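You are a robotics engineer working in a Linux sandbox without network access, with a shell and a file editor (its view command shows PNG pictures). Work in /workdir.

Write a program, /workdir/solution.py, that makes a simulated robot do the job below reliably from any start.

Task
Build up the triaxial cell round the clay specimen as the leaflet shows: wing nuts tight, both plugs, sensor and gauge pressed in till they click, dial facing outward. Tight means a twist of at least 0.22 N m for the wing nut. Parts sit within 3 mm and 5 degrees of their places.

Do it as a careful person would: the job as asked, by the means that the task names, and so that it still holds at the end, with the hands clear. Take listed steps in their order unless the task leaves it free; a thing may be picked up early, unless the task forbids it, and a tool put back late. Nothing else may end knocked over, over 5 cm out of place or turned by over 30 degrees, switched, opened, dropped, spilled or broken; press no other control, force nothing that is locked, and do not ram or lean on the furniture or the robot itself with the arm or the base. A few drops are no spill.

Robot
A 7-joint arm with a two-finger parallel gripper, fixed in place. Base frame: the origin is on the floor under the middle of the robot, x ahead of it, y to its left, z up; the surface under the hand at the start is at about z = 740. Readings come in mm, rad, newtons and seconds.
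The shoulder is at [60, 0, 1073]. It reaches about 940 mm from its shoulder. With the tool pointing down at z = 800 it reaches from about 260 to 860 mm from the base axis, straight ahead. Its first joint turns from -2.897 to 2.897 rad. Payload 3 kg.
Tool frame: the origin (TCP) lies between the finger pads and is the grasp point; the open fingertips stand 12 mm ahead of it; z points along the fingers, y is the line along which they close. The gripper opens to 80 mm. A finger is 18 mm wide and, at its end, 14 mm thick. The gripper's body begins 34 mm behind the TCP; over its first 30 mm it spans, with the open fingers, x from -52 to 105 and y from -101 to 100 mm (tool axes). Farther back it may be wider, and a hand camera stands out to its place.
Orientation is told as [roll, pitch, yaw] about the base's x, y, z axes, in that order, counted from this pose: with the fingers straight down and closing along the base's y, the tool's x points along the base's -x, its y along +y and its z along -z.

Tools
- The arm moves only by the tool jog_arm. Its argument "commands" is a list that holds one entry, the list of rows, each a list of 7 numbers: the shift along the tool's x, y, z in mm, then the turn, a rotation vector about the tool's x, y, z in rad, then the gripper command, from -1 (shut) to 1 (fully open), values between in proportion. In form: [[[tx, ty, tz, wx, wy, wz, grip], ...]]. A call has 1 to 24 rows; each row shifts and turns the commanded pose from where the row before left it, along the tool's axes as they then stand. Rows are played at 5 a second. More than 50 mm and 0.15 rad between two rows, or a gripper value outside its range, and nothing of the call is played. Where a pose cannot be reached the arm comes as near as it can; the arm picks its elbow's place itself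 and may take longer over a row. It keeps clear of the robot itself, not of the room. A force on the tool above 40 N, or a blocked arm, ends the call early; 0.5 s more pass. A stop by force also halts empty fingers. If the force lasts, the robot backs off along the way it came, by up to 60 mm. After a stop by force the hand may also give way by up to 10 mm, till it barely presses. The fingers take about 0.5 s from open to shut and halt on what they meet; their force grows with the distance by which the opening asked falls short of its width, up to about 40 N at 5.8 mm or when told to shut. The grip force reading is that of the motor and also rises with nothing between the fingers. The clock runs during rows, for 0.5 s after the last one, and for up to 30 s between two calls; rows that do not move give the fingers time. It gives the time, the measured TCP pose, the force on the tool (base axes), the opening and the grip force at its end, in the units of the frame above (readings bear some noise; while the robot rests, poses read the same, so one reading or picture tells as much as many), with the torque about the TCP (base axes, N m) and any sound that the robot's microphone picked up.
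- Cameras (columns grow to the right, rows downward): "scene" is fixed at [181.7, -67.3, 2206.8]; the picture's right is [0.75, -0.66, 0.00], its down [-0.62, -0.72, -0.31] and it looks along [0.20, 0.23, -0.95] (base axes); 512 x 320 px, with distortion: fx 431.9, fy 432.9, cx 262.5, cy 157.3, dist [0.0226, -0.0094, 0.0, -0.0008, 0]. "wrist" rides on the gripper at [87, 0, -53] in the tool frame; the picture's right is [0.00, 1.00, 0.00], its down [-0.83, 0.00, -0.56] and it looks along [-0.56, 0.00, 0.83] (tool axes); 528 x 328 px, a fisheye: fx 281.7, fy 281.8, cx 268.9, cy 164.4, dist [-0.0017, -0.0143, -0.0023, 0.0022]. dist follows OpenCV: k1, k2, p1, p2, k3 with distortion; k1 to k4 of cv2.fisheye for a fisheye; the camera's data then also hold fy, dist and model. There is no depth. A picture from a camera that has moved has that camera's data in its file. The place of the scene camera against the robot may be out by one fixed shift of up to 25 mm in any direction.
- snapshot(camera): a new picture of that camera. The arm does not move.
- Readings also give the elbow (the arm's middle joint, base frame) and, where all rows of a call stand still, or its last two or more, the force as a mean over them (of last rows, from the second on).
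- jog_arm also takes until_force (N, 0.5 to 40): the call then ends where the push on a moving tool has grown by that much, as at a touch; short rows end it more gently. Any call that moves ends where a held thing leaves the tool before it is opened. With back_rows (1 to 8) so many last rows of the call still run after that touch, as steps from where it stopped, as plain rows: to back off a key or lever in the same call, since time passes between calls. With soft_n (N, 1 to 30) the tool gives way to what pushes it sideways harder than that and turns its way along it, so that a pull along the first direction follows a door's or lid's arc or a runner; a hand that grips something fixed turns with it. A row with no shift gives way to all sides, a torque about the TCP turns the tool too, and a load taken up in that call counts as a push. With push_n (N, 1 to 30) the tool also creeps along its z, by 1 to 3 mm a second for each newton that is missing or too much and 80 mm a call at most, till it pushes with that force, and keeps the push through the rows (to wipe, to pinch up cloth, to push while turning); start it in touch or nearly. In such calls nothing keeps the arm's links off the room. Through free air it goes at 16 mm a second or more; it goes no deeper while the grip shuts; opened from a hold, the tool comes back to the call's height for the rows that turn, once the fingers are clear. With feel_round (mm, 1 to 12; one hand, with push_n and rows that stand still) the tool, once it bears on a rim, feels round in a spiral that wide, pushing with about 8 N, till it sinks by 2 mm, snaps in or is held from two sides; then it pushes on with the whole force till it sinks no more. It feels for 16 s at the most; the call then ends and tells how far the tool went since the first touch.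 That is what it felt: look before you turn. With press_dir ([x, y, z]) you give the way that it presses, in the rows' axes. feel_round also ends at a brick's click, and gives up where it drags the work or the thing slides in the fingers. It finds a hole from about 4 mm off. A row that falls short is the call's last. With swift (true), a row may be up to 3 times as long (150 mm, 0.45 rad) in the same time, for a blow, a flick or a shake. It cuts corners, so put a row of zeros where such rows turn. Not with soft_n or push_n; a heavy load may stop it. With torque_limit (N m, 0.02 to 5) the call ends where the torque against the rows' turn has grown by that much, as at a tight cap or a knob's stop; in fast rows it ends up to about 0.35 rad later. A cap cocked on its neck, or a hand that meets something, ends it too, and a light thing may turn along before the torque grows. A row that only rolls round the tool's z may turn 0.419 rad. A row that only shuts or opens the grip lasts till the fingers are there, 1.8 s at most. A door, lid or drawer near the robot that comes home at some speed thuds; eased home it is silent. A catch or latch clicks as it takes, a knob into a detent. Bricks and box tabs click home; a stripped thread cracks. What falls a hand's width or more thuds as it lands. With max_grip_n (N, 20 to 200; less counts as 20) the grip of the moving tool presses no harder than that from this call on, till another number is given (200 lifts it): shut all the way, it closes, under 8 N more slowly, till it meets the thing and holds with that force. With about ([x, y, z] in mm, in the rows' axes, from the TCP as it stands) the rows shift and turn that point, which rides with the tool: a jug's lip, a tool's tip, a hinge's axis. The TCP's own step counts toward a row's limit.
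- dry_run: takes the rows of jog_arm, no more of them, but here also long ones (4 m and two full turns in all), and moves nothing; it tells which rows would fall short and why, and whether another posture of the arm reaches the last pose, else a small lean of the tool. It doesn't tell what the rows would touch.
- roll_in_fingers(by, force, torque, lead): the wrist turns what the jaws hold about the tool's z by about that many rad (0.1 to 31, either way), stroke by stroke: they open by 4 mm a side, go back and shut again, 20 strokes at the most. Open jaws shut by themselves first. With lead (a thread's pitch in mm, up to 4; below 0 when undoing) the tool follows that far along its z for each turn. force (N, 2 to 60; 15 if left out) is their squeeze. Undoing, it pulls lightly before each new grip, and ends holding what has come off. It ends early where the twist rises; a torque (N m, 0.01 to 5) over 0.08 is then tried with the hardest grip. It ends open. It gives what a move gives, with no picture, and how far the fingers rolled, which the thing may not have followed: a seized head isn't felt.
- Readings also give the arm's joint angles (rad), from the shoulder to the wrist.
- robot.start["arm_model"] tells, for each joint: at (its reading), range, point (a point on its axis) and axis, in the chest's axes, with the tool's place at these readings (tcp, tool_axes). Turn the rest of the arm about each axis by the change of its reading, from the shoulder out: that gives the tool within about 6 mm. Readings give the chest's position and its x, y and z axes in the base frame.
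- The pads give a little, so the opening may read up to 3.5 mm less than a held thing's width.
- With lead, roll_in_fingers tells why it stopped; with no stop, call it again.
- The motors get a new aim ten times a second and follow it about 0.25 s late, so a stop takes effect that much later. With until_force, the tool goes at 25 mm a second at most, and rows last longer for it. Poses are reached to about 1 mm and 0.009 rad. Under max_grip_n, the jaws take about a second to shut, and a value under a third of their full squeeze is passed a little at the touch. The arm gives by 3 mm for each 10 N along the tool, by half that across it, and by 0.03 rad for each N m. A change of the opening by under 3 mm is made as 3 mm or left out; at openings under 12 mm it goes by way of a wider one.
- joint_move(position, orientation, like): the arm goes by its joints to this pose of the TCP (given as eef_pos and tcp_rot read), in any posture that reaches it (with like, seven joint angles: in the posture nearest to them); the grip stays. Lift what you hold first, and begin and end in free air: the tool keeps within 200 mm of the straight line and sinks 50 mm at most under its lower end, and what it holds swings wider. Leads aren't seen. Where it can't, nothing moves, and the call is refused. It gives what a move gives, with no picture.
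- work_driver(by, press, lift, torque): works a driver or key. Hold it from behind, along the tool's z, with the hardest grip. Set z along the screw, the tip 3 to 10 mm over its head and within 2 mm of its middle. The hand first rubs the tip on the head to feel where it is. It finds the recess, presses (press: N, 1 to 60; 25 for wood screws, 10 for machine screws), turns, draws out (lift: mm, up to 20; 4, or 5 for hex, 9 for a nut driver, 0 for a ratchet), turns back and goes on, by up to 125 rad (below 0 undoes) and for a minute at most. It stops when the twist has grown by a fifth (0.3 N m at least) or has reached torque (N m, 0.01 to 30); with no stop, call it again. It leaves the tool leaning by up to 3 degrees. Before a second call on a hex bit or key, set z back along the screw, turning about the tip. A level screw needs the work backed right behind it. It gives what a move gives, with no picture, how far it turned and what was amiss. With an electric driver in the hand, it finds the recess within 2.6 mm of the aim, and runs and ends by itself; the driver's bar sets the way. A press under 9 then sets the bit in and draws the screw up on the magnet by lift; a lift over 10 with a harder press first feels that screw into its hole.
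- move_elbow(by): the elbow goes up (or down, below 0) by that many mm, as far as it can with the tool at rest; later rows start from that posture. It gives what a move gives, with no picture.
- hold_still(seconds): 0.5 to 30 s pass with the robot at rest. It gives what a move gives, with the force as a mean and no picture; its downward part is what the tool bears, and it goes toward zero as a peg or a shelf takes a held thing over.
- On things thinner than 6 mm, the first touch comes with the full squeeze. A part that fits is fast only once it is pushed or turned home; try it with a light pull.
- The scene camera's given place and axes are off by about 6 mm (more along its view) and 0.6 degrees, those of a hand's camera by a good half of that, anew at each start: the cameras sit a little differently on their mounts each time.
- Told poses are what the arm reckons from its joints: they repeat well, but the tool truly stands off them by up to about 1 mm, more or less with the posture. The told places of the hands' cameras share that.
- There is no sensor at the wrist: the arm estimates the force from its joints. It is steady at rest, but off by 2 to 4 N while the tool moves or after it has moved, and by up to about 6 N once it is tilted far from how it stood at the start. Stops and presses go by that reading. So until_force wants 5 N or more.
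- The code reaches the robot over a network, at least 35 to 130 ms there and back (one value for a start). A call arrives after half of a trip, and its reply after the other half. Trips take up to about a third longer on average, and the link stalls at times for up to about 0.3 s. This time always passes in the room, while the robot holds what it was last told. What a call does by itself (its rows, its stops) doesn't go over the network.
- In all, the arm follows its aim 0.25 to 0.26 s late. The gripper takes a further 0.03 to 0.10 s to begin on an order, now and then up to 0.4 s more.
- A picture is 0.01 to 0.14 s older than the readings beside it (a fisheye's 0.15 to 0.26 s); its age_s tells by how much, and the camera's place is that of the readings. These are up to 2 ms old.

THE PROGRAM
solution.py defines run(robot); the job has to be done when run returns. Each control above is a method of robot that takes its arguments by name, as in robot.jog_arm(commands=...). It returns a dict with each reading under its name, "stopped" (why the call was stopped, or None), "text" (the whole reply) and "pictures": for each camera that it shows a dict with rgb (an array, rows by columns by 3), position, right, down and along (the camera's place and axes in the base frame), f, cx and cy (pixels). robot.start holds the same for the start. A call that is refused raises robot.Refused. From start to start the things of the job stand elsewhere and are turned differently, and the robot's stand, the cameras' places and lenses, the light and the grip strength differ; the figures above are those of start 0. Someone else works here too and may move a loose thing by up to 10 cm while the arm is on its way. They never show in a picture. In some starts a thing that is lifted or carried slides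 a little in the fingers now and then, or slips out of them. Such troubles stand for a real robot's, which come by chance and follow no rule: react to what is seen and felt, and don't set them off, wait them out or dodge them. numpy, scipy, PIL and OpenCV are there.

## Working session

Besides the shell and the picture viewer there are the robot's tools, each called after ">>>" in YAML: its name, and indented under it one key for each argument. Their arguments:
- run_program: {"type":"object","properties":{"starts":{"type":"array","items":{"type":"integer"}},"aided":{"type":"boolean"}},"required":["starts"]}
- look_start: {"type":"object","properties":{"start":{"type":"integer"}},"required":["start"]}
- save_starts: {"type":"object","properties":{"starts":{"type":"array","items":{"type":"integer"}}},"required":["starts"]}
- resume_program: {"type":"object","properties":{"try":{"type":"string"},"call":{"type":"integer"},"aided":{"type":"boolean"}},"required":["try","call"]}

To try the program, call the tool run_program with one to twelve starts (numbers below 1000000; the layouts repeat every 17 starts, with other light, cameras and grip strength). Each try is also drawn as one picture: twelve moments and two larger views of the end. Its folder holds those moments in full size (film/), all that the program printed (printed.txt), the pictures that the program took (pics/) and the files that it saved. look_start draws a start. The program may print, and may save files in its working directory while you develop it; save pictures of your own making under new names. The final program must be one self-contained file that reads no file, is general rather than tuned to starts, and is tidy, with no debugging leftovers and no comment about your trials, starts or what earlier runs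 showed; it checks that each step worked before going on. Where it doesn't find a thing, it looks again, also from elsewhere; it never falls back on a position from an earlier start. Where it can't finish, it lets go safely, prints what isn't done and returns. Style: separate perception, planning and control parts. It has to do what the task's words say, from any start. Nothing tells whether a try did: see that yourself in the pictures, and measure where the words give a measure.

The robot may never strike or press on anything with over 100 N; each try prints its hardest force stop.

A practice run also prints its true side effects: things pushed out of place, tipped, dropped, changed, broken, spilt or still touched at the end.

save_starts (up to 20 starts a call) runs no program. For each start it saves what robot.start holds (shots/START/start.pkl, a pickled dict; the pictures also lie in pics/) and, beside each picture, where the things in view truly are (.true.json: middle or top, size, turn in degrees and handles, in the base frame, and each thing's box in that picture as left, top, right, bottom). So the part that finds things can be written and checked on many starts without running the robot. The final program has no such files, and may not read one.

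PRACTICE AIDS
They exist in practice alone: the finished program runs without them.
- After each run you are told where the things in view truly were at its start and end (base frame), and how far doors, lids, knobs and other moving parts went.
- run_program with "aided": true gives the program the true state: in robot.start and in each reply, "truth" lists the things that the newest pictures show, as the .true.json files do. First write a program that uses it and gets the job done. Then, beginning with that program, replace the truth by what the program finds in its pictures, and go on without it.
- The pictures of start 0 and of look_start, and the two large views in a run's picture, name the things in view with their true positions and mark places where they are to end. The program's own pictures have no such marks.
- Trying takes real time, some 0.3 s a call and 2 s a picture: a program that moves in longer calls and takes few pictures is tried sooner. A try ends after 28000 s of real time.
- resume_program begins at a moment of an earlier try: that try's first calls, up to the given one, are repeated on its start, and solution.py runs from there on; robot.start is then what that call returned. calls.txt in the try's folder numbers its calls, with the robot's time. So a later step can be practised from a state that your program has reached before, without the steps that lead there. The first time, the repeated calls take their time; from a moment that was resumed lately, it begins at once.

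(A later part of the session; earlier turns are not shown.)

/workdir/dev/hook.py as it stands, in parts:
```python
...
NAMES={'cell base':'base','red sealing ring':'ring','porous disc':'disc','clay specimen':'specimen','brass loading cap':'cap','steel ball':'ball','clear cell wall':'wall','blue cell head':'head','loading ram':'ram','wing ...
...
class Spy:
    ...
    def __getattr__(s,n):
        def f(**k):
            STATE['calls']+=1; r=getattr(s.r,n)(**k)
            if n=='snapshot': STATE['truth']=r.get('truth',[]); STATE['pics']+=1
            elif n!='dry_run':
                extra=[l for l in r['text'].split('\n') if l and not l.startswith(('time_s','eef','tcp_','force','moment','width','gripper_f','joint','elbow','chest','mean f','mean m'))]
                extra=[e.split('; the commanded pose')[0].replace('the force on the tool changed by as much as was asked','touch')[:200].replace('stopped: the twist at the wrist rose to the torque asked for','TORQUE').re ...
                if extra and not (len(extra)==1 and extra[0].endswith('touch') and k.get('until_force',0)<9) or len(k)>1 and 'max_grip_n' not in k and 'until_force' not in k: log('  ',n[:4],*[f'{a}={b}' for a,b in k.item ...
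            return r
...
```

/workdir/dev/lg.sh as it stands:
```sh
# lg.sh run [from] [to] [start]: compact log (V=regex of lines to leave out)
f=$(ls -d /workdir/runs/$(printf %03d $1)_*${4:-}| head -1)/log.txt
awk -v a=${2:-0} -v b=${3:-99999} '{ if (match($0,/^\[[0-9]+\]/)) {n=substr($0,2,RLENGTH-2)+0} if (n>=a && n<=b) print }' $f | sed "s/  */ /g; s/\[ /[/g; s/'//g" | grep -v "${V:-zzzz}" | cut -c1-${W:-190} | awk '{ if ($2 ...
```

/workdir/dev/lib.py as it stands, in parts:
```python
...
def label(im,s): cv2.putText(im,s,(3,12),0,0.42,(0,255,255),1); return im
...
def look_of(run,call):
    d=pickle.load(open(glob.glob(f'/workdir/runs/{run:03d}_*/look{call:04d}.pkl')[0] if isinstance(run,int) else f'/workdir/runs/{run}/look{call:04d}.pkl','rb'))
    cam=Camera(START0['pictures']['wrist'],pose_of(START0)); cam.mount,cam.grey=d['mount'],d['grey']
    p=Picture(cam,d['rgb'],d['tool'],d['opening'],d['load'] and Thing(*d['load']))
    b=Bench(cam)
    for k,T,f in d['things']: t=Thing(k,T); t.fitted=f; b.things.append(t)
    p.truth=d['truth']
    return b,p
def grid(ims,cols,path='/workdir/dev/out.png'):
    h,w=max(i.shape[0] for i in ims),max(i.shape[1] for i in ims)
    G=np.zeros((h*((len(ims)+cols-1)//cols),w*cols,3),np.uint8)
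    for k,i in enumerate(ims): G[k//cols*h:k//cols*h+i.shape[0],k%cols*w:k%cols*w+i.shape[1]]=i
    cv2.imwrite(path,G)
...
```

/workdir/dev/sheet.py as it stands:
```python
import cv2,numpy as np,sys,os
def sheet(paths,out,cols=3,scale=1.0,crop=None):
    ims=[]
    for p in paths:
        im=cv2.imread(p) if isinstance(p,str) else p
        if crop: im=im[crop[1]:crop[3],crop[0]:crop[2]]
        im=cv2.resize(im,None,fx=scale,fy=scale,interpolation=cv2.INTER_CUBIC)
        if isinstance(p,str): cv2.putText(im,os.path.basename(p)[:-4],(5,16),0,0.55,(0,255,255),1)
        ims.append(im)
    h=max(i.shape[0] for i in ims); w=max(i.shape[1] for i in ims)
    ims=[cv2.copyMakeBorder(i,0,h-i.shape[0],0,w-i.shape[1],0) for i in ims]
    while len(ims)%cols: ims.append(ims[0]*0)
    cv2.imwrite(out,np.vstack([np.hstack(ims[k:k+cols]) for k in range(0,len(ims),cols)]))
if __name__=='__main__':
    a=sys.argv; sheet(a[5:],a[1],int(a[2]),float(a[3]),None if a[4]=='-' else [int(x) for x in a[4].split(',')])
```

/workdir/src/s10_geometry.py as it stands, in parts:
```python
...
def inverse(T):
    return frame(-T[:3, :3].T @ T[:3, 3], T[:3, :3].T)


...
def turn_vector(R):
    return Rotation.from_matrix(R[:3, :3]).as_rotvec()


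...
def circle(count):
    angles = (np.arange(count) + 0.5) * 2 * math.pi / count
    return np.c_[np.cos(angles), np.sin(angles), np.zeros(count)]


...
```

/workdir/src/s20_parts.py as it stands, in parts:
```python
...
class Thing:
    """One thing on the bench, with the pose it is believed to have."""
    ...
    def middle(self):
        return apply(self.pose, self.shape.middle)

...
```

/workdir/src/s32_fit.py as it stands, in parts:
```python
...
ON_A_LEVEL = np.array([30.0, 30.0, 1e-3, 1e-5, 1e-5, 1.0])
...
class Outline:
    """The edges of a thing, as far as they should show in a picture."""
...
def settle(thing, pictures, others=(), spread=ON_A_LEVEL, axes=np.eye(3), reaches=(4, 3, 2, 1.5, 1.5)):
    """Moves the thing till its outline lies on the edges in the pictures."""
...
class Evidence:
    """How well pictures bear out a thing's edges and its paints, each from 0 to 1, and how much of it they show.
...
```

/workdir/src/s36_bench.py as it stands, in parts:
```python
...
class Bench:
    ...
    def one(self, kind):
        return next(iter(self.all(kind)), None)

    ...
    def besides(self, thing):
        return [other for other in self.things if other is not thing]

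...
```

```bash
cd /workdir; V='confirm [a-z]* True 0.[2-9].* moved \[-*[01]\.[0-9]* -*[01]\.\|in hand nut TB \[-*[01]\.[0-9]* -*[01]\.\|picked True' bash dev/lg.sh 33
```

```text
[337] PICK nut [609.4 278.6 749.5] cost 40 tilt 0 0 -> set None w 45.6 False 56.6 | L-0.0 [0.4-0.1] | L-0.1 [0.30.2]
[363] PICK nut [240. 585. 749.5] cost 26 tilt 30 47 -> set None w 45.6 False 56.6
[369] confirm nut True 0.18 moved [2.2 -3.2 -1.1] 2.864 TB [1. 2. 0.7] t90 y150
[369] picked False 80.0
[369] PICK nut [242. 582. 748.3] cost 26 tilt 30 48 -> set None w 45.6 False 56.6 | L0.2 [0.30.3]
[392] in hand nut SLID 0.57 [1.4 -0. -1.9] -2.5 nominal TB [1.4 0.9 1.2] t12 y-30 fit TB [0.7 0.3 -0.8] t12 y-30 | L0.6 [-0.20.
[396] PICK nut [225. 585. 751.9] cost 12 tilt 0 0 -> screw head w 19.0 True 30.0 | L-0.5 [-0.9-0.3] | L0.4 [0.8-1.4] | L2.0 [-0.50.2] | L0.3 [0.21.
[429] roll by=20.0 torque=0.12 [490.5 418.7 942.1] F [-0.5, -0.2, -1.0] M 0.01 yaw -1.093 w 47.7 [16.755, strokes: 6]
[430] roll by=15.582299561805488 torque=0.12 [490.6 418.1 938.8] F [-0.4, -0.5, 0.3] M -0.05 yaw -0.921 w 49.1 [15.533, strokes: 6]
[432] CHECKPOINT wing nut 1 t 714.6 cpu 38
[432] PICK nut [453. 90.9 749.5] cost 28 tilt 30 47 -> set None w 45.6 False 56.6 | L0.5 [-0.20. | L-0.0 [-0.3-0.4]
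[457] PICK nut [225. 585. 751.9] cost 12 tilt 0 0 -> screw head w 19.0 True 30.0
[462] confirm nut False 0.02 moved [0. 0. 0.] 0.0 TB [-3. -2. 0.1] t0 y-60
[462] picked False 79.5
[462] PICK nut [527. 107.6 749.5] cost 29 tilt 30 47 -> set None w 45.6 False 56.6
[467] picked False 79.5
[467] PICK nut [527.1 108.7 749.5] cost 32 tilt 50 35 -> set None w 45.6 False 56.6
[476] picked False 79.5
[476] PICK nut [526.6 107.5 749.5] cost 28 tilt 30 47 -> set None w 45.6 False 56.6 | L0.1 [0.1-0.6]
[492] jog_ [524.6 102.7 829.8] F [-1.2, -0.6, -1.4] w 0.0 [stopped in row 5: the held thing left the tool]
[492] TROUBLE pick the part slipped out of the fingers
[492] PICK nut [609.5 -48.5 749.5] cost 32 tilt 30 47 -> set None w 45.6 False 56.6
[497] join [603.5 -48.8 910.5] F [0.6, -0.2, 2.6] w 79.8 [] | L0.1 [-0.3-0.2] | L-0.2 [0.30.2]
[522] PICK nut [615. -45. 751.9] cost 12 tilt 0 0 -> screw head w 19.0 True 30.0 | L-0.0 [0.4-0. | L2.6 [0.0.4] | L2.7 [0.2-0.2] | L0.6 [-0.7-0.3]
[556] roll by=20.0 torque=0.12 [341.3 420.5 943.1] F [-0.1, -0.4, 0.6] M -0.01 yaw -0.56 w 29.1 [19.373, strokes: 7]
[557] roll by=17.09026403552836 torque=0.12 [341. 420.6 940. ] F [0.1, 1.0, 0.1] M 0.04 yaw -0.579 w 48.2 [15.708, strokes: 6]
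[559] CHECKPOINT wing nut 2 t 1065.3 cpu 94
[559] SEEK nut
[576] found [537.2 114.3 751.9] 0.31048655773249095 TB [-0.2 -0.3 0.1] t0 y-18
[576] PICK nut [537.2 114.3 751.9] cost 12 tilt 0 0 -> screw head w 19.0 True 30.0 | L-0.3 [0.4-0.1]
[603] jog_ until_force=5.0 [417. 494.6 947.3] F [-0.7, -0.4, 0.6] w 17.9 [stops so far: 1, the hardest at 40 N, stopped in row 3: the force on the tool passed its limit at 40 N (the readings | L2.4 [0.4-1.4]
[604] jog_ [416.9 494.7 953.8] F [-0.1, 0.2, -0.3] w 17.9 [stops so far: 1, the hardest at 40 N]
[605] jog_ [418.1 488.9 949.1] F [-0.3, 0.9, 0.6] w 17.9 [stops so far: 1, the hardest at 40 N]
[606] jog_ until_force=5.0 [417.9 489.5 947.5] F [0.0, 0.5, 1.5] w 17.9 [stops so far: 1, the hardest at 40 N, stopped in row 4: touch] | L2.6 [-0.1-0.6]
[607] jog_ [417.9 489.2 953.6] F [0.3, 0.5, -0.4] w 17.9 [stops so far: 1, the hardest at 40 N]
[608] jog_ [417.2 492.6 949.3] F [0.2, 0.8, 0.2] w 17.9 [stops so far: 1, the hardest at 40 N]
[609] jog_ until_force=5.0 [416.7 494.5 945.5] F [1.1, 4.1, -3.5] w 17.3 [stops so far: 1, the hardest at 40 N, stopped in row 4: touch] | L0.6 [-0.61.5]
[610] roll by=20.0 torque=0.12 [416.3 494.9 943.1] F [0.0, 1.1, 0.3] M 0.0 yaw -0.806 w 48.2 [stops so far: 1, the hardest at 40 N, 16.755, strokes: 6]
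[611] roll by=18.095573684677323 torque=0.12 [415.2 494.9 938.8] F [0.0, -0.1, 0.9] M 0.07 yaw -0.815 w 48.2 [stops so far: 1, the hardest at 40 N, 15.708, strokes: 6]
[612] jog_ max_grip_n=200.0 [415.2 494.9 938.8] F [0.1, -0.1, 1.0] w 53.1 [stops so far: 1, the hardest at 40 N]
[613] jog_ [414.8 494.6 964.9] F [0.9, -0.5, -0.6] w 53.1 [stops so far: 1, the hardest at 40 N]
[613] CHECKPOINT wing nut 3 t 1260.1 cpu 103
[613] SEEK nut
[614] jog_ max_grip_n=200.0 [414.8 494.6 964.9] F [0.9, -0.4, -0.6] w 80.0 [stops so far: 1, the hardest at 40 N]
[616] jog_ [471.3 155.6 850.1] F [0.1, 0.1, 0.7] w 80.0 [stops so far: 1, the hardest at 40 N]
[617] hold seconds=0.5 [471.4 155.8 850.3] F [0.1, 0.0, 0.8] w 80.0 [stops so far: 1, the hardest at 40 N]
[620] jog_ [577.7 155.3 849.6] F [-1.3, 0.5, -0.3] w 80.0 [stops so far: 1, the hardest at 40 N]
[621] hold seconds=0.5 [577.6 155.5 849.8] F [-1.3, 0.5, -0.3] w 80.0 [stops so far: 1, the hardest at 40 N]
[624] jog_ [577.8 50.3 849.3] F [0.6, 1.5, -1.1] w 80.0 [stops so far: 1, the hardest at 40 N]
[625] hold seconds=0.5 [577.8 50.4 849.4] F [0.5, 1.5, -1.0] w 80.0 [stops so far: 1, the hardest at 40 N]
[628] jog_ [471.5 50.3 849.9] F [0.3, 0.8, 0.6] w 80.0 [stops so far: 1, the hardest at 40 N]
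[629] hold seconds=0.5 [471.5 50.2 849.8] F [0.3, 0.8, 0.7] w 80.0 [stops so far: 1, the hardest at 40 N]
[632] jog_ [459.9 40.4 849.7] F [0.2, 1.3, 0.6] w 80.0 [stops so far: 1, the hardest at 40 N]
[633] hold seconds=0.5 [459.9 40.5 849.6] F [0.1, 1.2, 0.6] w 80.0 [stops so far: 1, the hardest at 40 N]
[636] jog_ [459.5 170.4 850. ] F [0.6, 0.6, -0.5] w 80.0 [stops so far: 1, the hardest at 40 N]
[637] hold seconds=0.5 [459.6 170.1 850.1] F [0.6, 0.6, -0.5] w 80.0 [stops so far: 1, the hardest at 40 N]
[640] jog_ [339.2 176.2 849.9] F [1.9, -0.4, 0.1] w 80.0 [stops so far: 1, the hardest at 40 N]
[641] hold seconds=0.5 [339.3 176.1 849.9] F [1.8, -0.5, 0.2] w 80.0 [stops so far: 1, the hardest at 40 N]
[644] jog_ [330.2 300.5 850.7] F [-0.3, -0.7, -0.2] w 80.0 [stops so far: 1, the hardest at 40 N]
[645] hold seconds=0.5 [330.2 300.3 850.5] F [-0.4, -0.9, -0.2] w 80.0 [stops so far: 1, the hardest at 40 N]
[648] jog_ [199.9 299.6 850.2] F [0.6, -0.1, 0.0] w 80.0 [stops so far: 1, the hardest at 40 N]
[649] hold seconds=0.5 [200.2 299.6 850.2] F [0.7, -0.1, -0.1] w 80.0 [stops so far: 1, the hardest at 40 N]
[652] jog_ [70.5 329.4 850.6] F [-0.6, 0.0, -0.3] w 80.0 [stops so far: 1, the hardest at 40 N]
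[653] hold seconds=0.5 [70.8 329.3 850.4] F [-0.4, 0.1, -0.4] w 80.0 [stops so far: 1, the hardest at 40 N]
[656] jog_ [70.2 429.7 849.8] F [1.0, 0.1, -0.6] w 80.0 [stops so far: 1, the hardest at 40 N]
[657] hold seconds=0.5 [70.2 429.7 849.9] F [1.0, 0.1, -0.6] w 80.0 [stops so far: 1, the hardest at 40 N]
[660] jog_ [-59.7 429.9 850.5] F [1.1, 0.8, -1.4] w 80.0 [stops so far: 1, the hardest at 40 N]
[661] hold seconds=0.5 [-60.1 430. 850.8] F [1.0, 0.7, -1.6] w 80.0 [stops so far: 1, the hardest at 40 N]
[664] jog_ [-60.3 559.4 850.3] F [0.4, -0.4, 0.4] w 80.0 [stops so far: 1, the hardest at 40 N]
[665] hold seconds=0.5 [-60.2 559.3 850.5] F [0.5, -0.6, 0.4] w 80.0 [stops so far: 1, the hardest at 40 N]
[668] jog_ [70.3 559.9 851.1] F [0.6, -0.9, -0.4] w 80.0 [stops so far: 1, the hardest at 40 N]
[669] hold seconds=0.5 [69.9 559.9 851. ] F [0.6, -0.9, -0.4] w 80.0 [stops so far: 1, the hardest at 40 N]
[672] jog_ [69.8 690. 850.6] F [0.2, 0.6, 0.5] w 80.0 [stops so far: 1, the hardest at 40 N]
[673] hold seconds=0.5 [69.9 690. 850.9] F [0.2, 0.5, 0.5] w 80.0 [stops so far: 1, the hardest at 40 N]
[676] jog_ [69.2 759.3 850.4] F [1.4, -0.7, -0.6] w 80.0 [stops so far: 1, the hardest at 40 N]
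[677] hold seconds=0.5 [69.3 759.2 850.5] F [1.5, -0.7, -0.7] w 80.0 [stops so far: 1, the hardest at 40 N]
[680] jog_ [187.9 749. 850.4] F [-1.5, -0.4, -1.0] w 80.0 [stops so far: 1, the hardest at 40 N]
[681] hold seconds=0.5 [188.1 749.1 850.3] F [-1.2, -0.5, -0.6] w 80.0 [stops so far: 1, the hardest at 40 N]
[684] jog_ [200. 690.9 850.8] F [-0.6, 0.5, -0.1] w 80.0 [stops so far: 1, the hardest at 40 N]
[685] hold seconds=0.5 [199.9 690.4 850.7] F [-0.7, 0.0, -0.2] w 80.0 [stops so far: 1, the hardest at 40 N]
[688] jog_ [200. 559.2 850.6] F [1.3, -0.7, -0.5] w 80.0 [stops so far: 1, the hardest at 40 N]
[689] hold seconds=0.5 [199.8 559.6 850.5] F [1.3, -0.7, -0.6] w 80.0 [stops so far: 1, the hardest at 40 N]
[692] jog_ [200.6 429.5 849.1] F [0.4, 0.5, 0.7] w 80.0 [stops so far: 1, the hardest at 40 N]
[693] hold seconds=0.5 [200.6 429.8 849.2] F [0.4, 0.4, 0.6] w 80.0 [stops so far: 1, the hardest at 40 N]
[696] jog_ [329.9 429.9 951.8] F [0.2, -0.1, 0.4] w 80.0 [stops so far: 1, the hardest at 40 N]
[697] hold seconds=0.5 [329.8 429.9 951.7] F [0.1, -0.1, 0.4] w 80.0 [stops so far: 1, the hardest at 40 N]
[700] jog_ [329.5 560.2 892.8] F [0.8, -1.2, 0.9] w 80.0 [stops so far: 1, the hardest at 40 N]
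[701] hold seconds=0.5 [329.6 560.1 893. ] F [0.9, -1.1, 0.9] w 80.0 [stops so far: 1, the hardest at 40 N]
[704] jog_ [329.7 689.8 850.1] F [-0.2, -0.4, -0.5] w 80.0 [stops so far: 1, the hardest at 40 N]
[705] hold seconds=0.5 [329.7 689.8 850.1] F [-0.2, -0.3, -0.6] w 80.0 [stops so far: 1, the hardest at 40 N]
[708] jog_ [298.3 722.2 850.3] F [0.1, -1.2, -0.7] w 80.0 [stops so far: 1, the hardest at 40 N]
[709] hold seconds=0.5 [297.6 721.8 850.5] F [-0.3, -0.7, -0.7] w 80.0 [stops so far: 1, the hardest at 40 N]
[712] jog_ [393. 683.5 850. ] F [0.1, -0.4, -0.5] w 80.0 [stops so far: 1, the hardest at 40 N]
[713] hold seconds=0.5 [393. 683.5 850.2] F [0.1, -0.4, -0.5] w 80.0 [stops so far: 1, the hardest at 40 N]
[716] jog_ [441.3 657.9 849.8] F [0.4, -0.4, -0.5] w 80.0 [stops so far: 1, the hardest at 40 N]
[717] hold seconds=0.5 [441.3 657.9 850.1] F [0.4, -0.4, -0.5] w 80.0 [stops so far: 1, the hardest at 40 N]
[720] jog_ [460. 559.9 914.5] F [0.6, 0.2, -0.7] w 80.0 [stops so far: 1, the hardest at 40 N]
[721] hold seconds=0.5 [460. 560.1 914.4] F [0.7, 0.3, -0.6] w 80.0 [stops so far: 1, the hardest at 40 N]
[724] jog_ [460.2 430.2 951.2] F [0.4, -0.7, 0.1] w 80.0 [stops so far: 1, the hardest at 40 N]
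[725] hold seconds=0.5 [460.1 430.3 951.3] F [0.4, -0.8, 0.0] w 80.0 [stops so far: 1, the hardest at 40 N]
[728] jog_ [460.2 301. 907. ] F [-0.3, -1.2, 0.9] w 80.0 [stops so far: 1, the hardest at 40 N]
[729] hold seconds=0.5 [460.2 301. 907.3] F [-0.3, -1.2, 0.9] w 80.0 [stops so far: 1, the hardest at 40 N]
[732] jog_ [590. 300.5 849.9] F [-0.2, -0.4, 1.3] w 80.0 [stops so far: 1, the hardest at 40 N]
[733] hold seconds=0.5 [589.9 300.5 849.9] F [-0.1, -0.4, 1.4] w 80.0 [stops so far: 1, the hardest at 40 N]
[736] jog_ [590.4 169.9 849.6] F [0.6, 1.2, 0.9] w 80.0 [stops so far: 1, the hardest at 40 N]
[737] hold seconds=0.5 [590.4 170.2 849.7] F [0.6, 1.4, 0.9] w 80.0 [stops so far: 1, the hardest at 40 N]
[740] jog_ [590.3 40.6 849.8] F [-0.2, 1.2, -0.2] w 80.0 [stops so far: 1, the hardest at 40 N]
[741] hold seconds=0.5 [590.3 40.5 849.8] F [-0.2, 1.2, -0.1] w 80.0 [stops so far: 1, the hardest at 40 N]
[744] jog_ [590. -90.5 849.9] F [-0.2, 0.5, 0.5] w 80.0 [stops so far: 1, the hardest at 40 N]
[745] hold seconds=0.5 [590. -90. 849.7] F [-0.2, 0.5, 0.5] w 80.0 [stops so far: 1, the hardest at 40 N]
[748] jog_ [720.1 40.6 849.7] F [0.7, 0.1, -0.2] w 80.0 [stops so far: 1, the hardest at 40 N]
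[749] hold seconds=0.5 [720. 40.1 849.7] F [0.7, 0.2, -0.4] w 80.0 [stops so far: 1, the hardest at 40 N]
[752] jog_ [719.8 170.5 849.5] F [1.2, 0.1, -0.2] w 80.0 [stops so far: 1, the hardest at 40 N]
[753] hold seconds=0.5 [719.8 170.1 849.6] F [1.1, 0.1, -0.2] w 80.0 [stops so far: 1, the hardest at 40 N]
[756] jog_ [719.5 300.5 850.1] F [1.0, -1.1, -0.9] w 80.0 [stops so far: 1, the hardest at 40 N]
[757] hold seconds=0.5 [720. 300.1 849.7] F [0.8, -1.1, -0.8] w 80.0 [stops so far: 1, the hardest at 40 N]
[760] jog_ [696.7 414.4 923.6] F [-0.3, 0.3, 0.6] w 80.0 [stops so far: 1, the hardest at 40 N]
[761] hold seconds=0.5 [696.8 414.3 923.5] F [-0.3, 0.2, 0.7] w 80.0 [stops so far: 1, the hardest at 40 N]
[764] jog_ [590. 429.9 913.6] F [1.7, -0.1, -0.4] w 80.0 [stops so far: 1, the hardest at 40 N]
[765] hold seconds=0.5 [590. 429.9 913.5] F [1.7, -0.2, -0.3] w 80.0 [stops so far: 1, the hardest at 40 N]
[768] jog_ [581.8 552. 932.2] F [0.4, -0.3, -0.1] w 80.0 [stops so far: 1, the hardest at 40 N]
[769] hold seconds=0.5 [582. 551.8 932.3] F [0.4, -0.5, -0.1] w 80.0 [stops so far: 1, the hardest at 40 N]
[772] jog_ [523.1 602.9 898.7] F [0.0, -1.3, -0.2] w 80.0 [stops so far: 1, the hardest at 40 N]
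[773] hold seconds=0.5 [523.3 602.8 898.8] F [0.0, -1.3, -0.2] w 80.0 [stops so far: 1, the hardest at 40 N]
[776] jog_ [639.2 491.2 933.7] F [0.7, 1.0, 0.6] w 80.0 [stops so far: 1, the hardest at 40 N]
[777] hold seconds=0.5 [639.1 491.2 933.7] F [0.6, 1.0, 0.6] w 80.0 [stops so far: 1, the hardest at 40 N]
[780] jog_ [727.1 363.4 884. ] F [1.0, 0.6, 0.3] w 80.0 [stops so far: 1, the hardest at 40 N]
[781] hold seconds=0.5 [727.1 363.6 884.3] F [1.0, 0.5, 0.3] w 80.0 [stops so far: 1, the hardest at 40 N]
[784] jog_ [770.5 269.5 855. ] F [0.5, 0.2, 0.4] w 80.0 [stops so far: 1, the hardest at 40 N]
[785] hold seconds=0.5 [770.5 269.6 855. ] F [0.3, 0.2, 0.4] w 80.0 [stops so far: 1, the hardest at 40 N]
[788] jog_ [803. 159.9 850. ] F [0.6, -0.2, 0.6] w 80.0 [stops so far: 1, the hardest at 40 N]
[789] hold seconds=0.5 [802.9 160.1 849.9] F [0.6, -0.1, 0.6] w 80.0 [stops so far: 1, the hardest at 40 N]
[790] found [222.1 583.8 751.9] 0.34263360963147443 TB [-0.1 -0.8 0.1] t0 y-60
[790] PICK nut [222.1 583.8 751.9] cost 12 tilt 0 0 -> screw head w 19.0 True 30.0
[791] jog_ max_grip_n=200.0 [802.9 160.1 850. ] F [0.6, -0.3, 0.6] w 80.0 [stops so far: 1, the hardest at 40 N]
[793] jog_ [222.6 584.3 847.5] F [0.9, -0.5, -0.4] w 80.0 [stops so far: 1, the hardest at 40 N]
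[794] hold seconds=0.5 [222.3 584.3 847.5] F [0.7, -0.6, -0.4] w 80.0 [stops so far: 1, the hardest at 40 N]
[796] jog_ [222.2 583.5 784.5] F [1.1, -1.3, -0.1] w 80.0 [stops so far: 1, the hardest at 40 N]
[797] hold seconds=0.5 [222.3 583.4 784.7] F [1.1, -1.2, -0.3] w 80.0 [stops so far: 1, the hardest at 40 N]
[799] jog_ [222.2 583.7 781. ] F [1.5, -0.9, -0.4] w 80.0 [stops so far: 1, the hardest at 40 N]
[800] jog_ max_grip_n=200.0 [222.2 583.6 780.7] F [1.5, -1.0, -0.1] w 29.8 [stops so far: 1, the hardest at 40 N]
[801] jog_ until_force=8.0 [221.9 583.5 768.3] F [1.5, -0.8, 0.4] w 29.8 [stops so far: 1, the hardest at 40 N]
[802] jog_ until_force=5.0 [221.7 583.9 754. ] F [1.1, -0.7, 0.3] w 29.8 [stops so far: 1, the hardest at 40 N] | L-0.2 [-0.10.3]
[803] jog_ max_grip_n=200.0 [221.7 583.9 753.9] F [1.1, -0.7, 0.2] w 17.9 [stops so far: 1, the hardest at 40 N]
[804] jog_ [222.4 584.1 849. ] F [1.0, -0.1, -0.9] w 17.9 [stops so far: 1, the hardest at 40 N]
[806] jog_ [414.2 342.7 961.1] F [0.0, 1.1, -0.9] w 17.9 [stops so far: 1, the hardest at 40 N]
[807] hold seconds=0.5 [414.1 343. 961.3] F [-0.1, 1.1, -1.0] w 17.9 [stops so far: 1, the hardest at 40 N]
[809] jog_ [414. 343.1 968.9] F [-0.1, -0.2, -1.9] w 17.9 [stops so far: 1, the hardest at 40 N]
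[810] jog_ [413.3 344.9 965.1] F [0.5, 0.1, -1.5] w 17.9 [stops so far: 1, the hardest at 40 N]
[811] hold seconds=0.5 [413.3 344.8 965.2] F [0.4, 0.1, -1.5] w 17.9 [stops so far: 1, the hardest at 40 N]
[813] jog_ [413.6 343.8 961. ] F [-0.1, 0.0, -0.4] w 17.9 [stops so far: 1, the hardest at 40 N]
[814] jog_ [413.9 346.9 949.7] F [0.5, 0.7, -0.6] w 17.9 [stops so far: 1, the hardest at 40 N]
[815] jog_ until_force=5.0 [414.1 346.7 946.5] F [0.6, 0.3, 0.0] w 17.9 [stops so far: 1, the hardest at 40 N, stopped in row 4: touch] | L1.6 [0.1-0.7]
[816] jog_ [413.8 347.4 954. ] F [1.5, 0.7, -1.2] w 17.9 [stops so far: 1, the hardest at 40 N]
[817] jog_ [412.6 341.8 949.3] F [1.4, 0.5, -0.5] w 17.9 [stops so far: 1, the hardest at 40 N]
[818] jog_ until_force=5.0 [412.8 342.3 946.9] F [1.9, 0.8, -0.6] w 17.9 [stops so far: 1, the hardest at 40 N, stopped in row 3: touch] | L2.0 [0.40.7]
[819] jog_ [412.4 341.7 953.7] F [1.4, -0.2, -0.8] w 17.9 [stops so far: 1, the hardest at 40 N]
[820] jog_ [412.9 344.2 950. ] F [0.9, -0.3, -0.6] w 17.9 [stops so far: 1, the hardest at 40 N]
[821] jog_ until_force=5.0 [413. 344.6 945.5] F [0.6, -0.3, 0.0] w 17.9 [stops so far: 1, the hardest at 40 N, stopped in row 4: touch] | L0.6 [-0.20.1]
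[822] roll by=20.0 torque=0.12 [413.6 344.3 942.3] F [1.5, -0.5, -1.2] M -0.07 yaw -0.953 w 49.4 [stops so far: 1, the hardest at 40 N, 19.548, strokes: 7]
[823] roll by=14.074335088082046 torque=0.12 [413.5 344.4 940.2] F [1.7, -0.6, -0.5] M -0.09 yaw -0.778 w 48.2 [stops so far: 1, the hardest at 40 N, 12.409, strokes: 7]
[824] roll by=3.518583772020797 torque=0.12 [413.5 344.4 939.7] F [0.3, -0.5, -1.0] M 0.01 yaw 1.972 w 29.9 [stops so far: 1, the hardest at 40 N, 3.526, strokes: 3]
[825] jog_ max_grip_n=200.0 [413.5 344.4 939.7] F [0.4, -0.5, -1.0] w 34.9 [stops so far: 1, the hardest at 40 N]
[826] jog_ [413.3 344.4 976.9] F [1.1, -0.6, -0.8] w 34.9 [stops so far: 1, the hardest at 40 N]
[826] CHECKPOINT wing nut 4 t 1630.1 cpu 126
[827] jog_ max_grip_n=200.0 [413.4 344.4 976.8] F [1.1, -0.6, -0.9] w 80.0 [stops so far: 1, the hardest at 40 N]
[829] jog_ [489.9 420.8 952.1] F [1.1, -0.9, -1.2] w 80.0 [stops so far: 1, the hardest at 40 N]
[830] hold seconds=0.5 [489.8 420.7 952.3] F [1.1, -0.9, -1.2] w 80.0 [stops so far: 1, the hardest at 40 N]
[831] confirm nut True 0.23 moved [74.7 -0.7 19.2] 2.857 TB [1.7 -0.7 0.9] t0 y149
[832] jog_ max_grip_n=200.0 [489.9 420.7 952.2] F [1.1, -0.9, -1.2] w 80.0 [stops so far: 1, the hardest at 40 N]
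[834] jog_ [487.6 419.5 951.8] F [1.0, 0.4, -0.6] w 80.0 [stops so far: 1, the hardest at 40 N]
[835] hold seconds=0.5 [487.6 419.5 951.7] F [0.8, 0.4, -0.6] w 80.0 [stops so far: 1, the hardest at 40 N]
[836] confirm nut True 0.22 moved [75.2 -1.1 19. ] 0.305 TB [1.6 -0.7 1.1] t0 y149
[837] jog_ [488.4 418.6 973.4] F [0.4, 0.5, -1.4] w 80.0 [stops so far: 1, the hardest at 40 N]
[838] jog_ [488.6 418.6 969.3] F [0.1, 0.1, -0.5] w 80.0 [stops so far: 1, the hardest at 40 N]
[839] hold seconds=0.5 [488.6 418.5 969.3] F [0.2, 0.1, -0.6] w 80.0 [stops so far: 1, the hardest at 40 N]
[840] confirm nut True 0.33 moved [75.1 -1.4 19. ] 0.306 TB [1.5 -0.6 1.1] t0 y149
[841] jog_ [488.6 418.5 969.3] F [0.2, 0.0, -0.6] w 80.0 [stops so far: 1, the hardest at 40 N]
[842] jog_ [488.4 418.7 965.8] F [0.3, 0.5, -0.8] w 80.0 [stops so far: 1, the hardest at 40 N]
[843] jog_ max_grip_n=200.0 [488.4 418.7 965.9] F [0.5, 0.3, -0.8] w 30.4 [stops so far: 1, the hardest at 40 N]
[844] jog_ until_force=8.0 [488.1 418.2 952.8] F [-0.1, 0.0, 0.4] w 30.4 [stops so far: 1, the hardest at 40 N]
[845] jog_ until_force=5.0 [488.4 418.5 939.3] F [-0.1, 0.0, 0.9] w 30.4 [stops so far: 1, the hardest at 40 N] | L0.1 [-0.-0.1]
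[846] roll by=12 torque=0.15 [491.1 418.4 937.2] F [1.3, -0.4, -0.7] M 0.07 yaw 0.072 w 29.1 [stops so far: 1, the hardest at 40 N, 12.008, strokes: 5]
[847] roll by=12 torque=0.15 [490. 418.1 937.9] F [0.2, -0.6, -1.7] M -0.07 yaw 1.609 w 71.8 [stops so far: 1, the hardest at 40 N, 8.412, strokes: 5, TORQUE]
[848] jog_ max_grip_n=200.0 [490. 418.1 938. ] F [0.2, -0.7, -1.6] w 71.8 [stops so far: 1, the hardest at 40 N]
[849] jog_ [490.2 418.2 979.9] F [0.1, -2.1, -0.9] w 71.8 [stops so far: 1, the hardest at 40 N]
[849] TIGHT 0.15 1.4 foot 183.6
[850] jog_ max_grip_n=200.0 [489.9 418.4 979.7] F [0.2, -2.1, -0.9] w 79.8 [stops so far: 1, the hardest at 40 N]
[852] jog_ [338.2 420.6 950.5] F [2.1, -0.8, -0.9] w 79.8 [stops so far: 1, the hardest at 40 N]
[853] hold seconds=0.5 [338.4 420.6 950.6] F [2.1, -0.8, -0.8] w 79.8 [stops so far: 1, the hardest at 40 N]
[854] confirm nut True 0.12 moved [-74.8 0.2 20. ] 2.528 TB [1.4 0.1 2.1] t0 y-10
[855] jog_ max_grip_n=200.0 [338.4 420.6 950.6] F [2.1, -0.7, -0.7] w 79.8 [stops so far: 1, the hardest at 40 N]
[857] jog_ [338.4 419.9 951.9] F [1.3, -0.4, -0.8] w 79.8 [stops so far: 1, the hardest at 40 N]
[858] hold seconds=0.5 [338.4 419.9 952. ] F [1.2, -0.4, -0.9] w 79.8 [stops so far: 1, the hardest at 40 N]
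[859] confirm nut False 0.02 moved [-75.3 -0.3 20. ] 0.614 TB [1.8 1.2 2.1] t0 y-10
[860] jog_ max_grip_n=200.0 [338.4 419.8 951.9] F [1.3, -0.3, -0.9] w 79.8 [stops so far: 1, the hardest at 40 N]
[862] jog_ [338.7 418.9 952.1] F [1.2, -0.3, -1.0] w 79.8 [stops so far: 1, the hardest at 40 N]
[863] hold seconds=0.5 [338.6 419. 952. ] F [1.2, -0.3, -1.0] w 79.8 [stops so far: 1, the hardest at 40 N]
[864] confirm nut False 0.02 moved [-75. 0.4 20. ] 0.609 TB [1.8 1.2 2.1] t0 y-10
```

```bash
cd /workdir; python3 - <<'EOF'
p='dev/hook.py'; s=open(p).read()
s=s.replace("'mean f','mean m')","'mean f','mean m','stops so far')")
open(p,'w').write(s)
EOF
sed -i 's/ END {print ""}.$/ END {print ""}'"'"' | head -${N:-70}/' dev/lg.sh; tail -1 dev/lg.sh | tail -c 120
cat > dev/h2.py <<'EOF'
exec(open('/workdir/dev/lib.py').read())
ims=[]
for f in sorted(glob.glob('/workdir/runs/033_*/look*.pkl')):
    c=int(f[-8:-4]); b,p=look_of(33,c); h=b.one('head')
    if np.linalg.norm(p.tool[:2,3]-h.middle[:2])>85 or 640<c<790: continue
    tr=[x for x in p.truth if NAMES.get(x['name'])=='head']
    if not tr: continue
    T=np.array(tr[0]['centre']); out=[]
    for sp in (ON_A_LEVEL,np.array([30,30,2,1e-5,1e-5,1.]),np.array([30,30,2,.01,.01,1.])):
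        t=settle(Thing('head',h.pose),[p],b.besides(h),sp,reaches=(6,4,3,2,1.5,1.5)); e=Evidence(t,[p],b.besides(h))
        out.append(f'{inverse(p.tool)[:3,:3]@(T-t.middle)} {e.edges:.2f}')
    print(c,round(p.tool[2,3]),'%.2f'%e.seen,*out,np.degrees(turn_vector(t.pose))[:2])
    if len(ims)<6 and c%2==0:
        im=np.ascontiguousarray(p.rgb[:,:,::-1]); 
        for u,v in Outline(p,t,b.besides(h)).pixels: cv2.circle(im,(int(round(u)),int(round(v))),0,(0,255,0),-1)
        ims.append(label(im,str(c)))
grid(ims,2)
EOF
python3 dev/h2.py
```

```text
W:-190} | awk '{ if ($2=="L") printf " | L%s %s%s", $3,$4,$5; else printf "\n%s", $0 } END {print ""}' | head -${N:-70}
414 961 0.57 [ 0.9  -0.51 -0.  ] 0.64 [ 1.3  -0.48 -0.51] 0.65 [ 1.37 -0.41 -0.58] 0.69 [0.14 0.1 ]
418 965 0.65 [ 0.84 -0.43 -0.  ] 0.67 [ 1.19 -0.41 -0.45] 0.68 [ 1.19 -0.39 -0.45] 0.65 [0.07 0.01]
541 961 0.63 [-0.41 -0.4   0.  ] 0.78 [ 0.42 -0.54 -0.74] 0.82 [ 0.46 -0.21 -0.73] 0.83 [-0.2  -0.19]
545 964 0.62 [-0.22 -0.27 -0.  ] 0.77 [ 0.07 -0.33 -0.71] 0.83 [ 0.18 -0.07 -0.71] 0.85 [-0.13 -0.23]
595 961 0.74 [ 0.91 -0.84 -0.  ] 0.72 [ 0.85 -0.62  0.26] 0.74 [ 1.02 -0.7   0.17] 0.78 [-0.3   0.05]
599 965 0.77 [ 0.94 -0.86 -0.  ] 0.77 [ 0.83 -0.63  0.35] 0.76 [ 0.95 -0.68  0.27] 0.77 [-0.24  0.07]
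808 961 0.69 [ 0.27 -0.67 -0.  ] 0.73 [ 1.02  0.14 -0.82] 0.77 [ 0.91  0.18 -0.72] 0.77 [-0.24  0.04]
812 965 0.71 [ 0.16 -0.65 -0.  ] 0.76 [ 0.88  0.12 -0.81] 0.77 [ 0.78  0.16 -0.76] 0.77 [-0.15  0.  ]
831 952 0.52 [ 1.15 -0.06  0.  ] 0.73 [ 1.08 -0.04  0.1 ] 0.72 [ 1.   -0.12  0.15] 0.73 [0.3  0.13]
836 952 0.58 [ 0.94  0.67 -0.  ] 0.75 [ 0.95  0.66 -0.02] 0.75 [ 1.49  0.64 -0.43] 0.76 [-0.    0.47]
840 969 0.75 [0.55 0.27 0.  ] 0.80 [ 0.77  0.22 -0.18] 0.80 [ 0.83  0.24 -0.17] 0.80 [-0.14 -0.05]
854 951 0.61 [ 1.   -0.67 -0.99] 0.65 [ 0.1  -0.46 -0.08] 0.71 [ 0.43 -0.27 -1.01] 0.82 [-0.57  1.14]
859 952 0.50 [ 1.5  -0.93 -0.99] 0.63 [ 0.92 -0.67 -0.3 ] 0.67 [ 0.46 -0.35 -0.7 ] 0.88 [-0.47  1.19]
864 952 0.54 [ 1.67 -0.72 -0.99] 0.49 [ 1.1  -0.51 -0.32] 0.60 [ 0.51 -0.26 -0.68] 0.81 [-0.47  1.17]
```

View /workdir/dev/out.png

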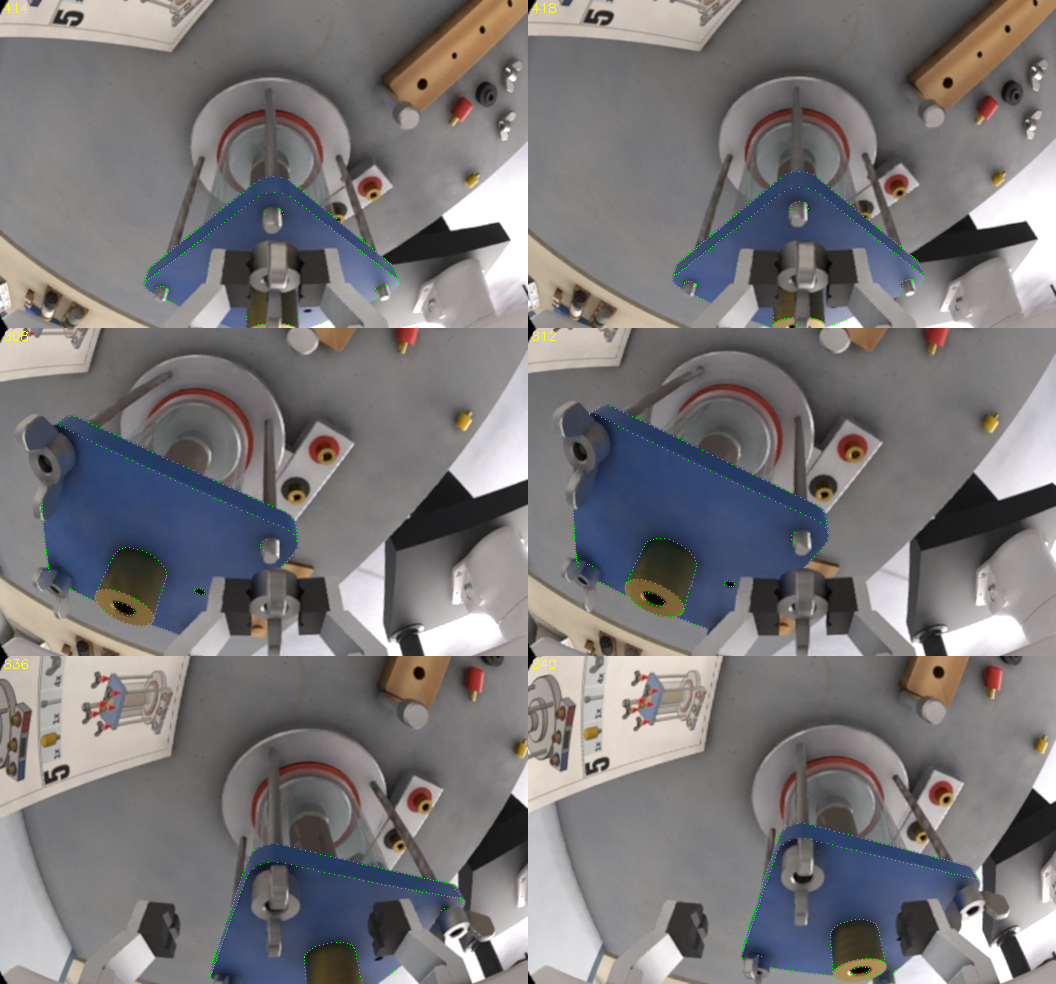

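```bash
cd /workdir && wc -l src/* dev/*.py | tail -60
```

```text
   115 src/s60_control.py
   121 src/s62_scout.py
   178 src/s64_fitter.py
    50 src/s66_job.py
    45 dev/basic.py
     6 dev/build.py
    53 dev/cam.py
    28 dev/d1.py
    29 dev/d2.py
    10 dev/d3.py
    50 dev/d4.py
   107 dev/dims.py
    16 dev/e1.py
     4 dev/e10.py
     8 dev/e11.py
    55 dev/e2.py
    20 dev/e3.py
    29 dev/e4.py
    15 dev/e5.py
    22 dev/e6.py
     8 dev/e7.py
    12 dev/e8.py
     6 dev/e8b.py
    23 dev/e9.py
    17 dev/h1.py
    17 dev/h2.py
    73 dev/hook.py
    86 dev/lib.py
    13 dev/lst.py
    12 dev/lst2.py
    10 dev/mont.py
    23 dev/p1.py
    18 dev/p2.py
    19 dev/p3.py
    10 dev/p4.py
    20 dev/p5.py
     7 dev/p6.py
    11 dev/p7.py
    11 dev/p8.py
    40 dev/poses0.py
     4 dev/q1.py
    15 dev/sheet.py
     5 dev/show.py
    16 dev/v1.py
    18 dev/v10.py
    18 dev/v11.py
    10 dev/v12.py
     5 dev/v13.py
    12 dev/v14.py
    12 dev/v15.py
    20 dev/v2.py
    12 dev/v3.py
    33 dev/v4.py
    12 dev/v5.py
    11 dev/v6.py
    13 dev/v7.py
     6 dev/v8.py
    18 dev/v9.py
    11 dev/x.py
  3439 total
```

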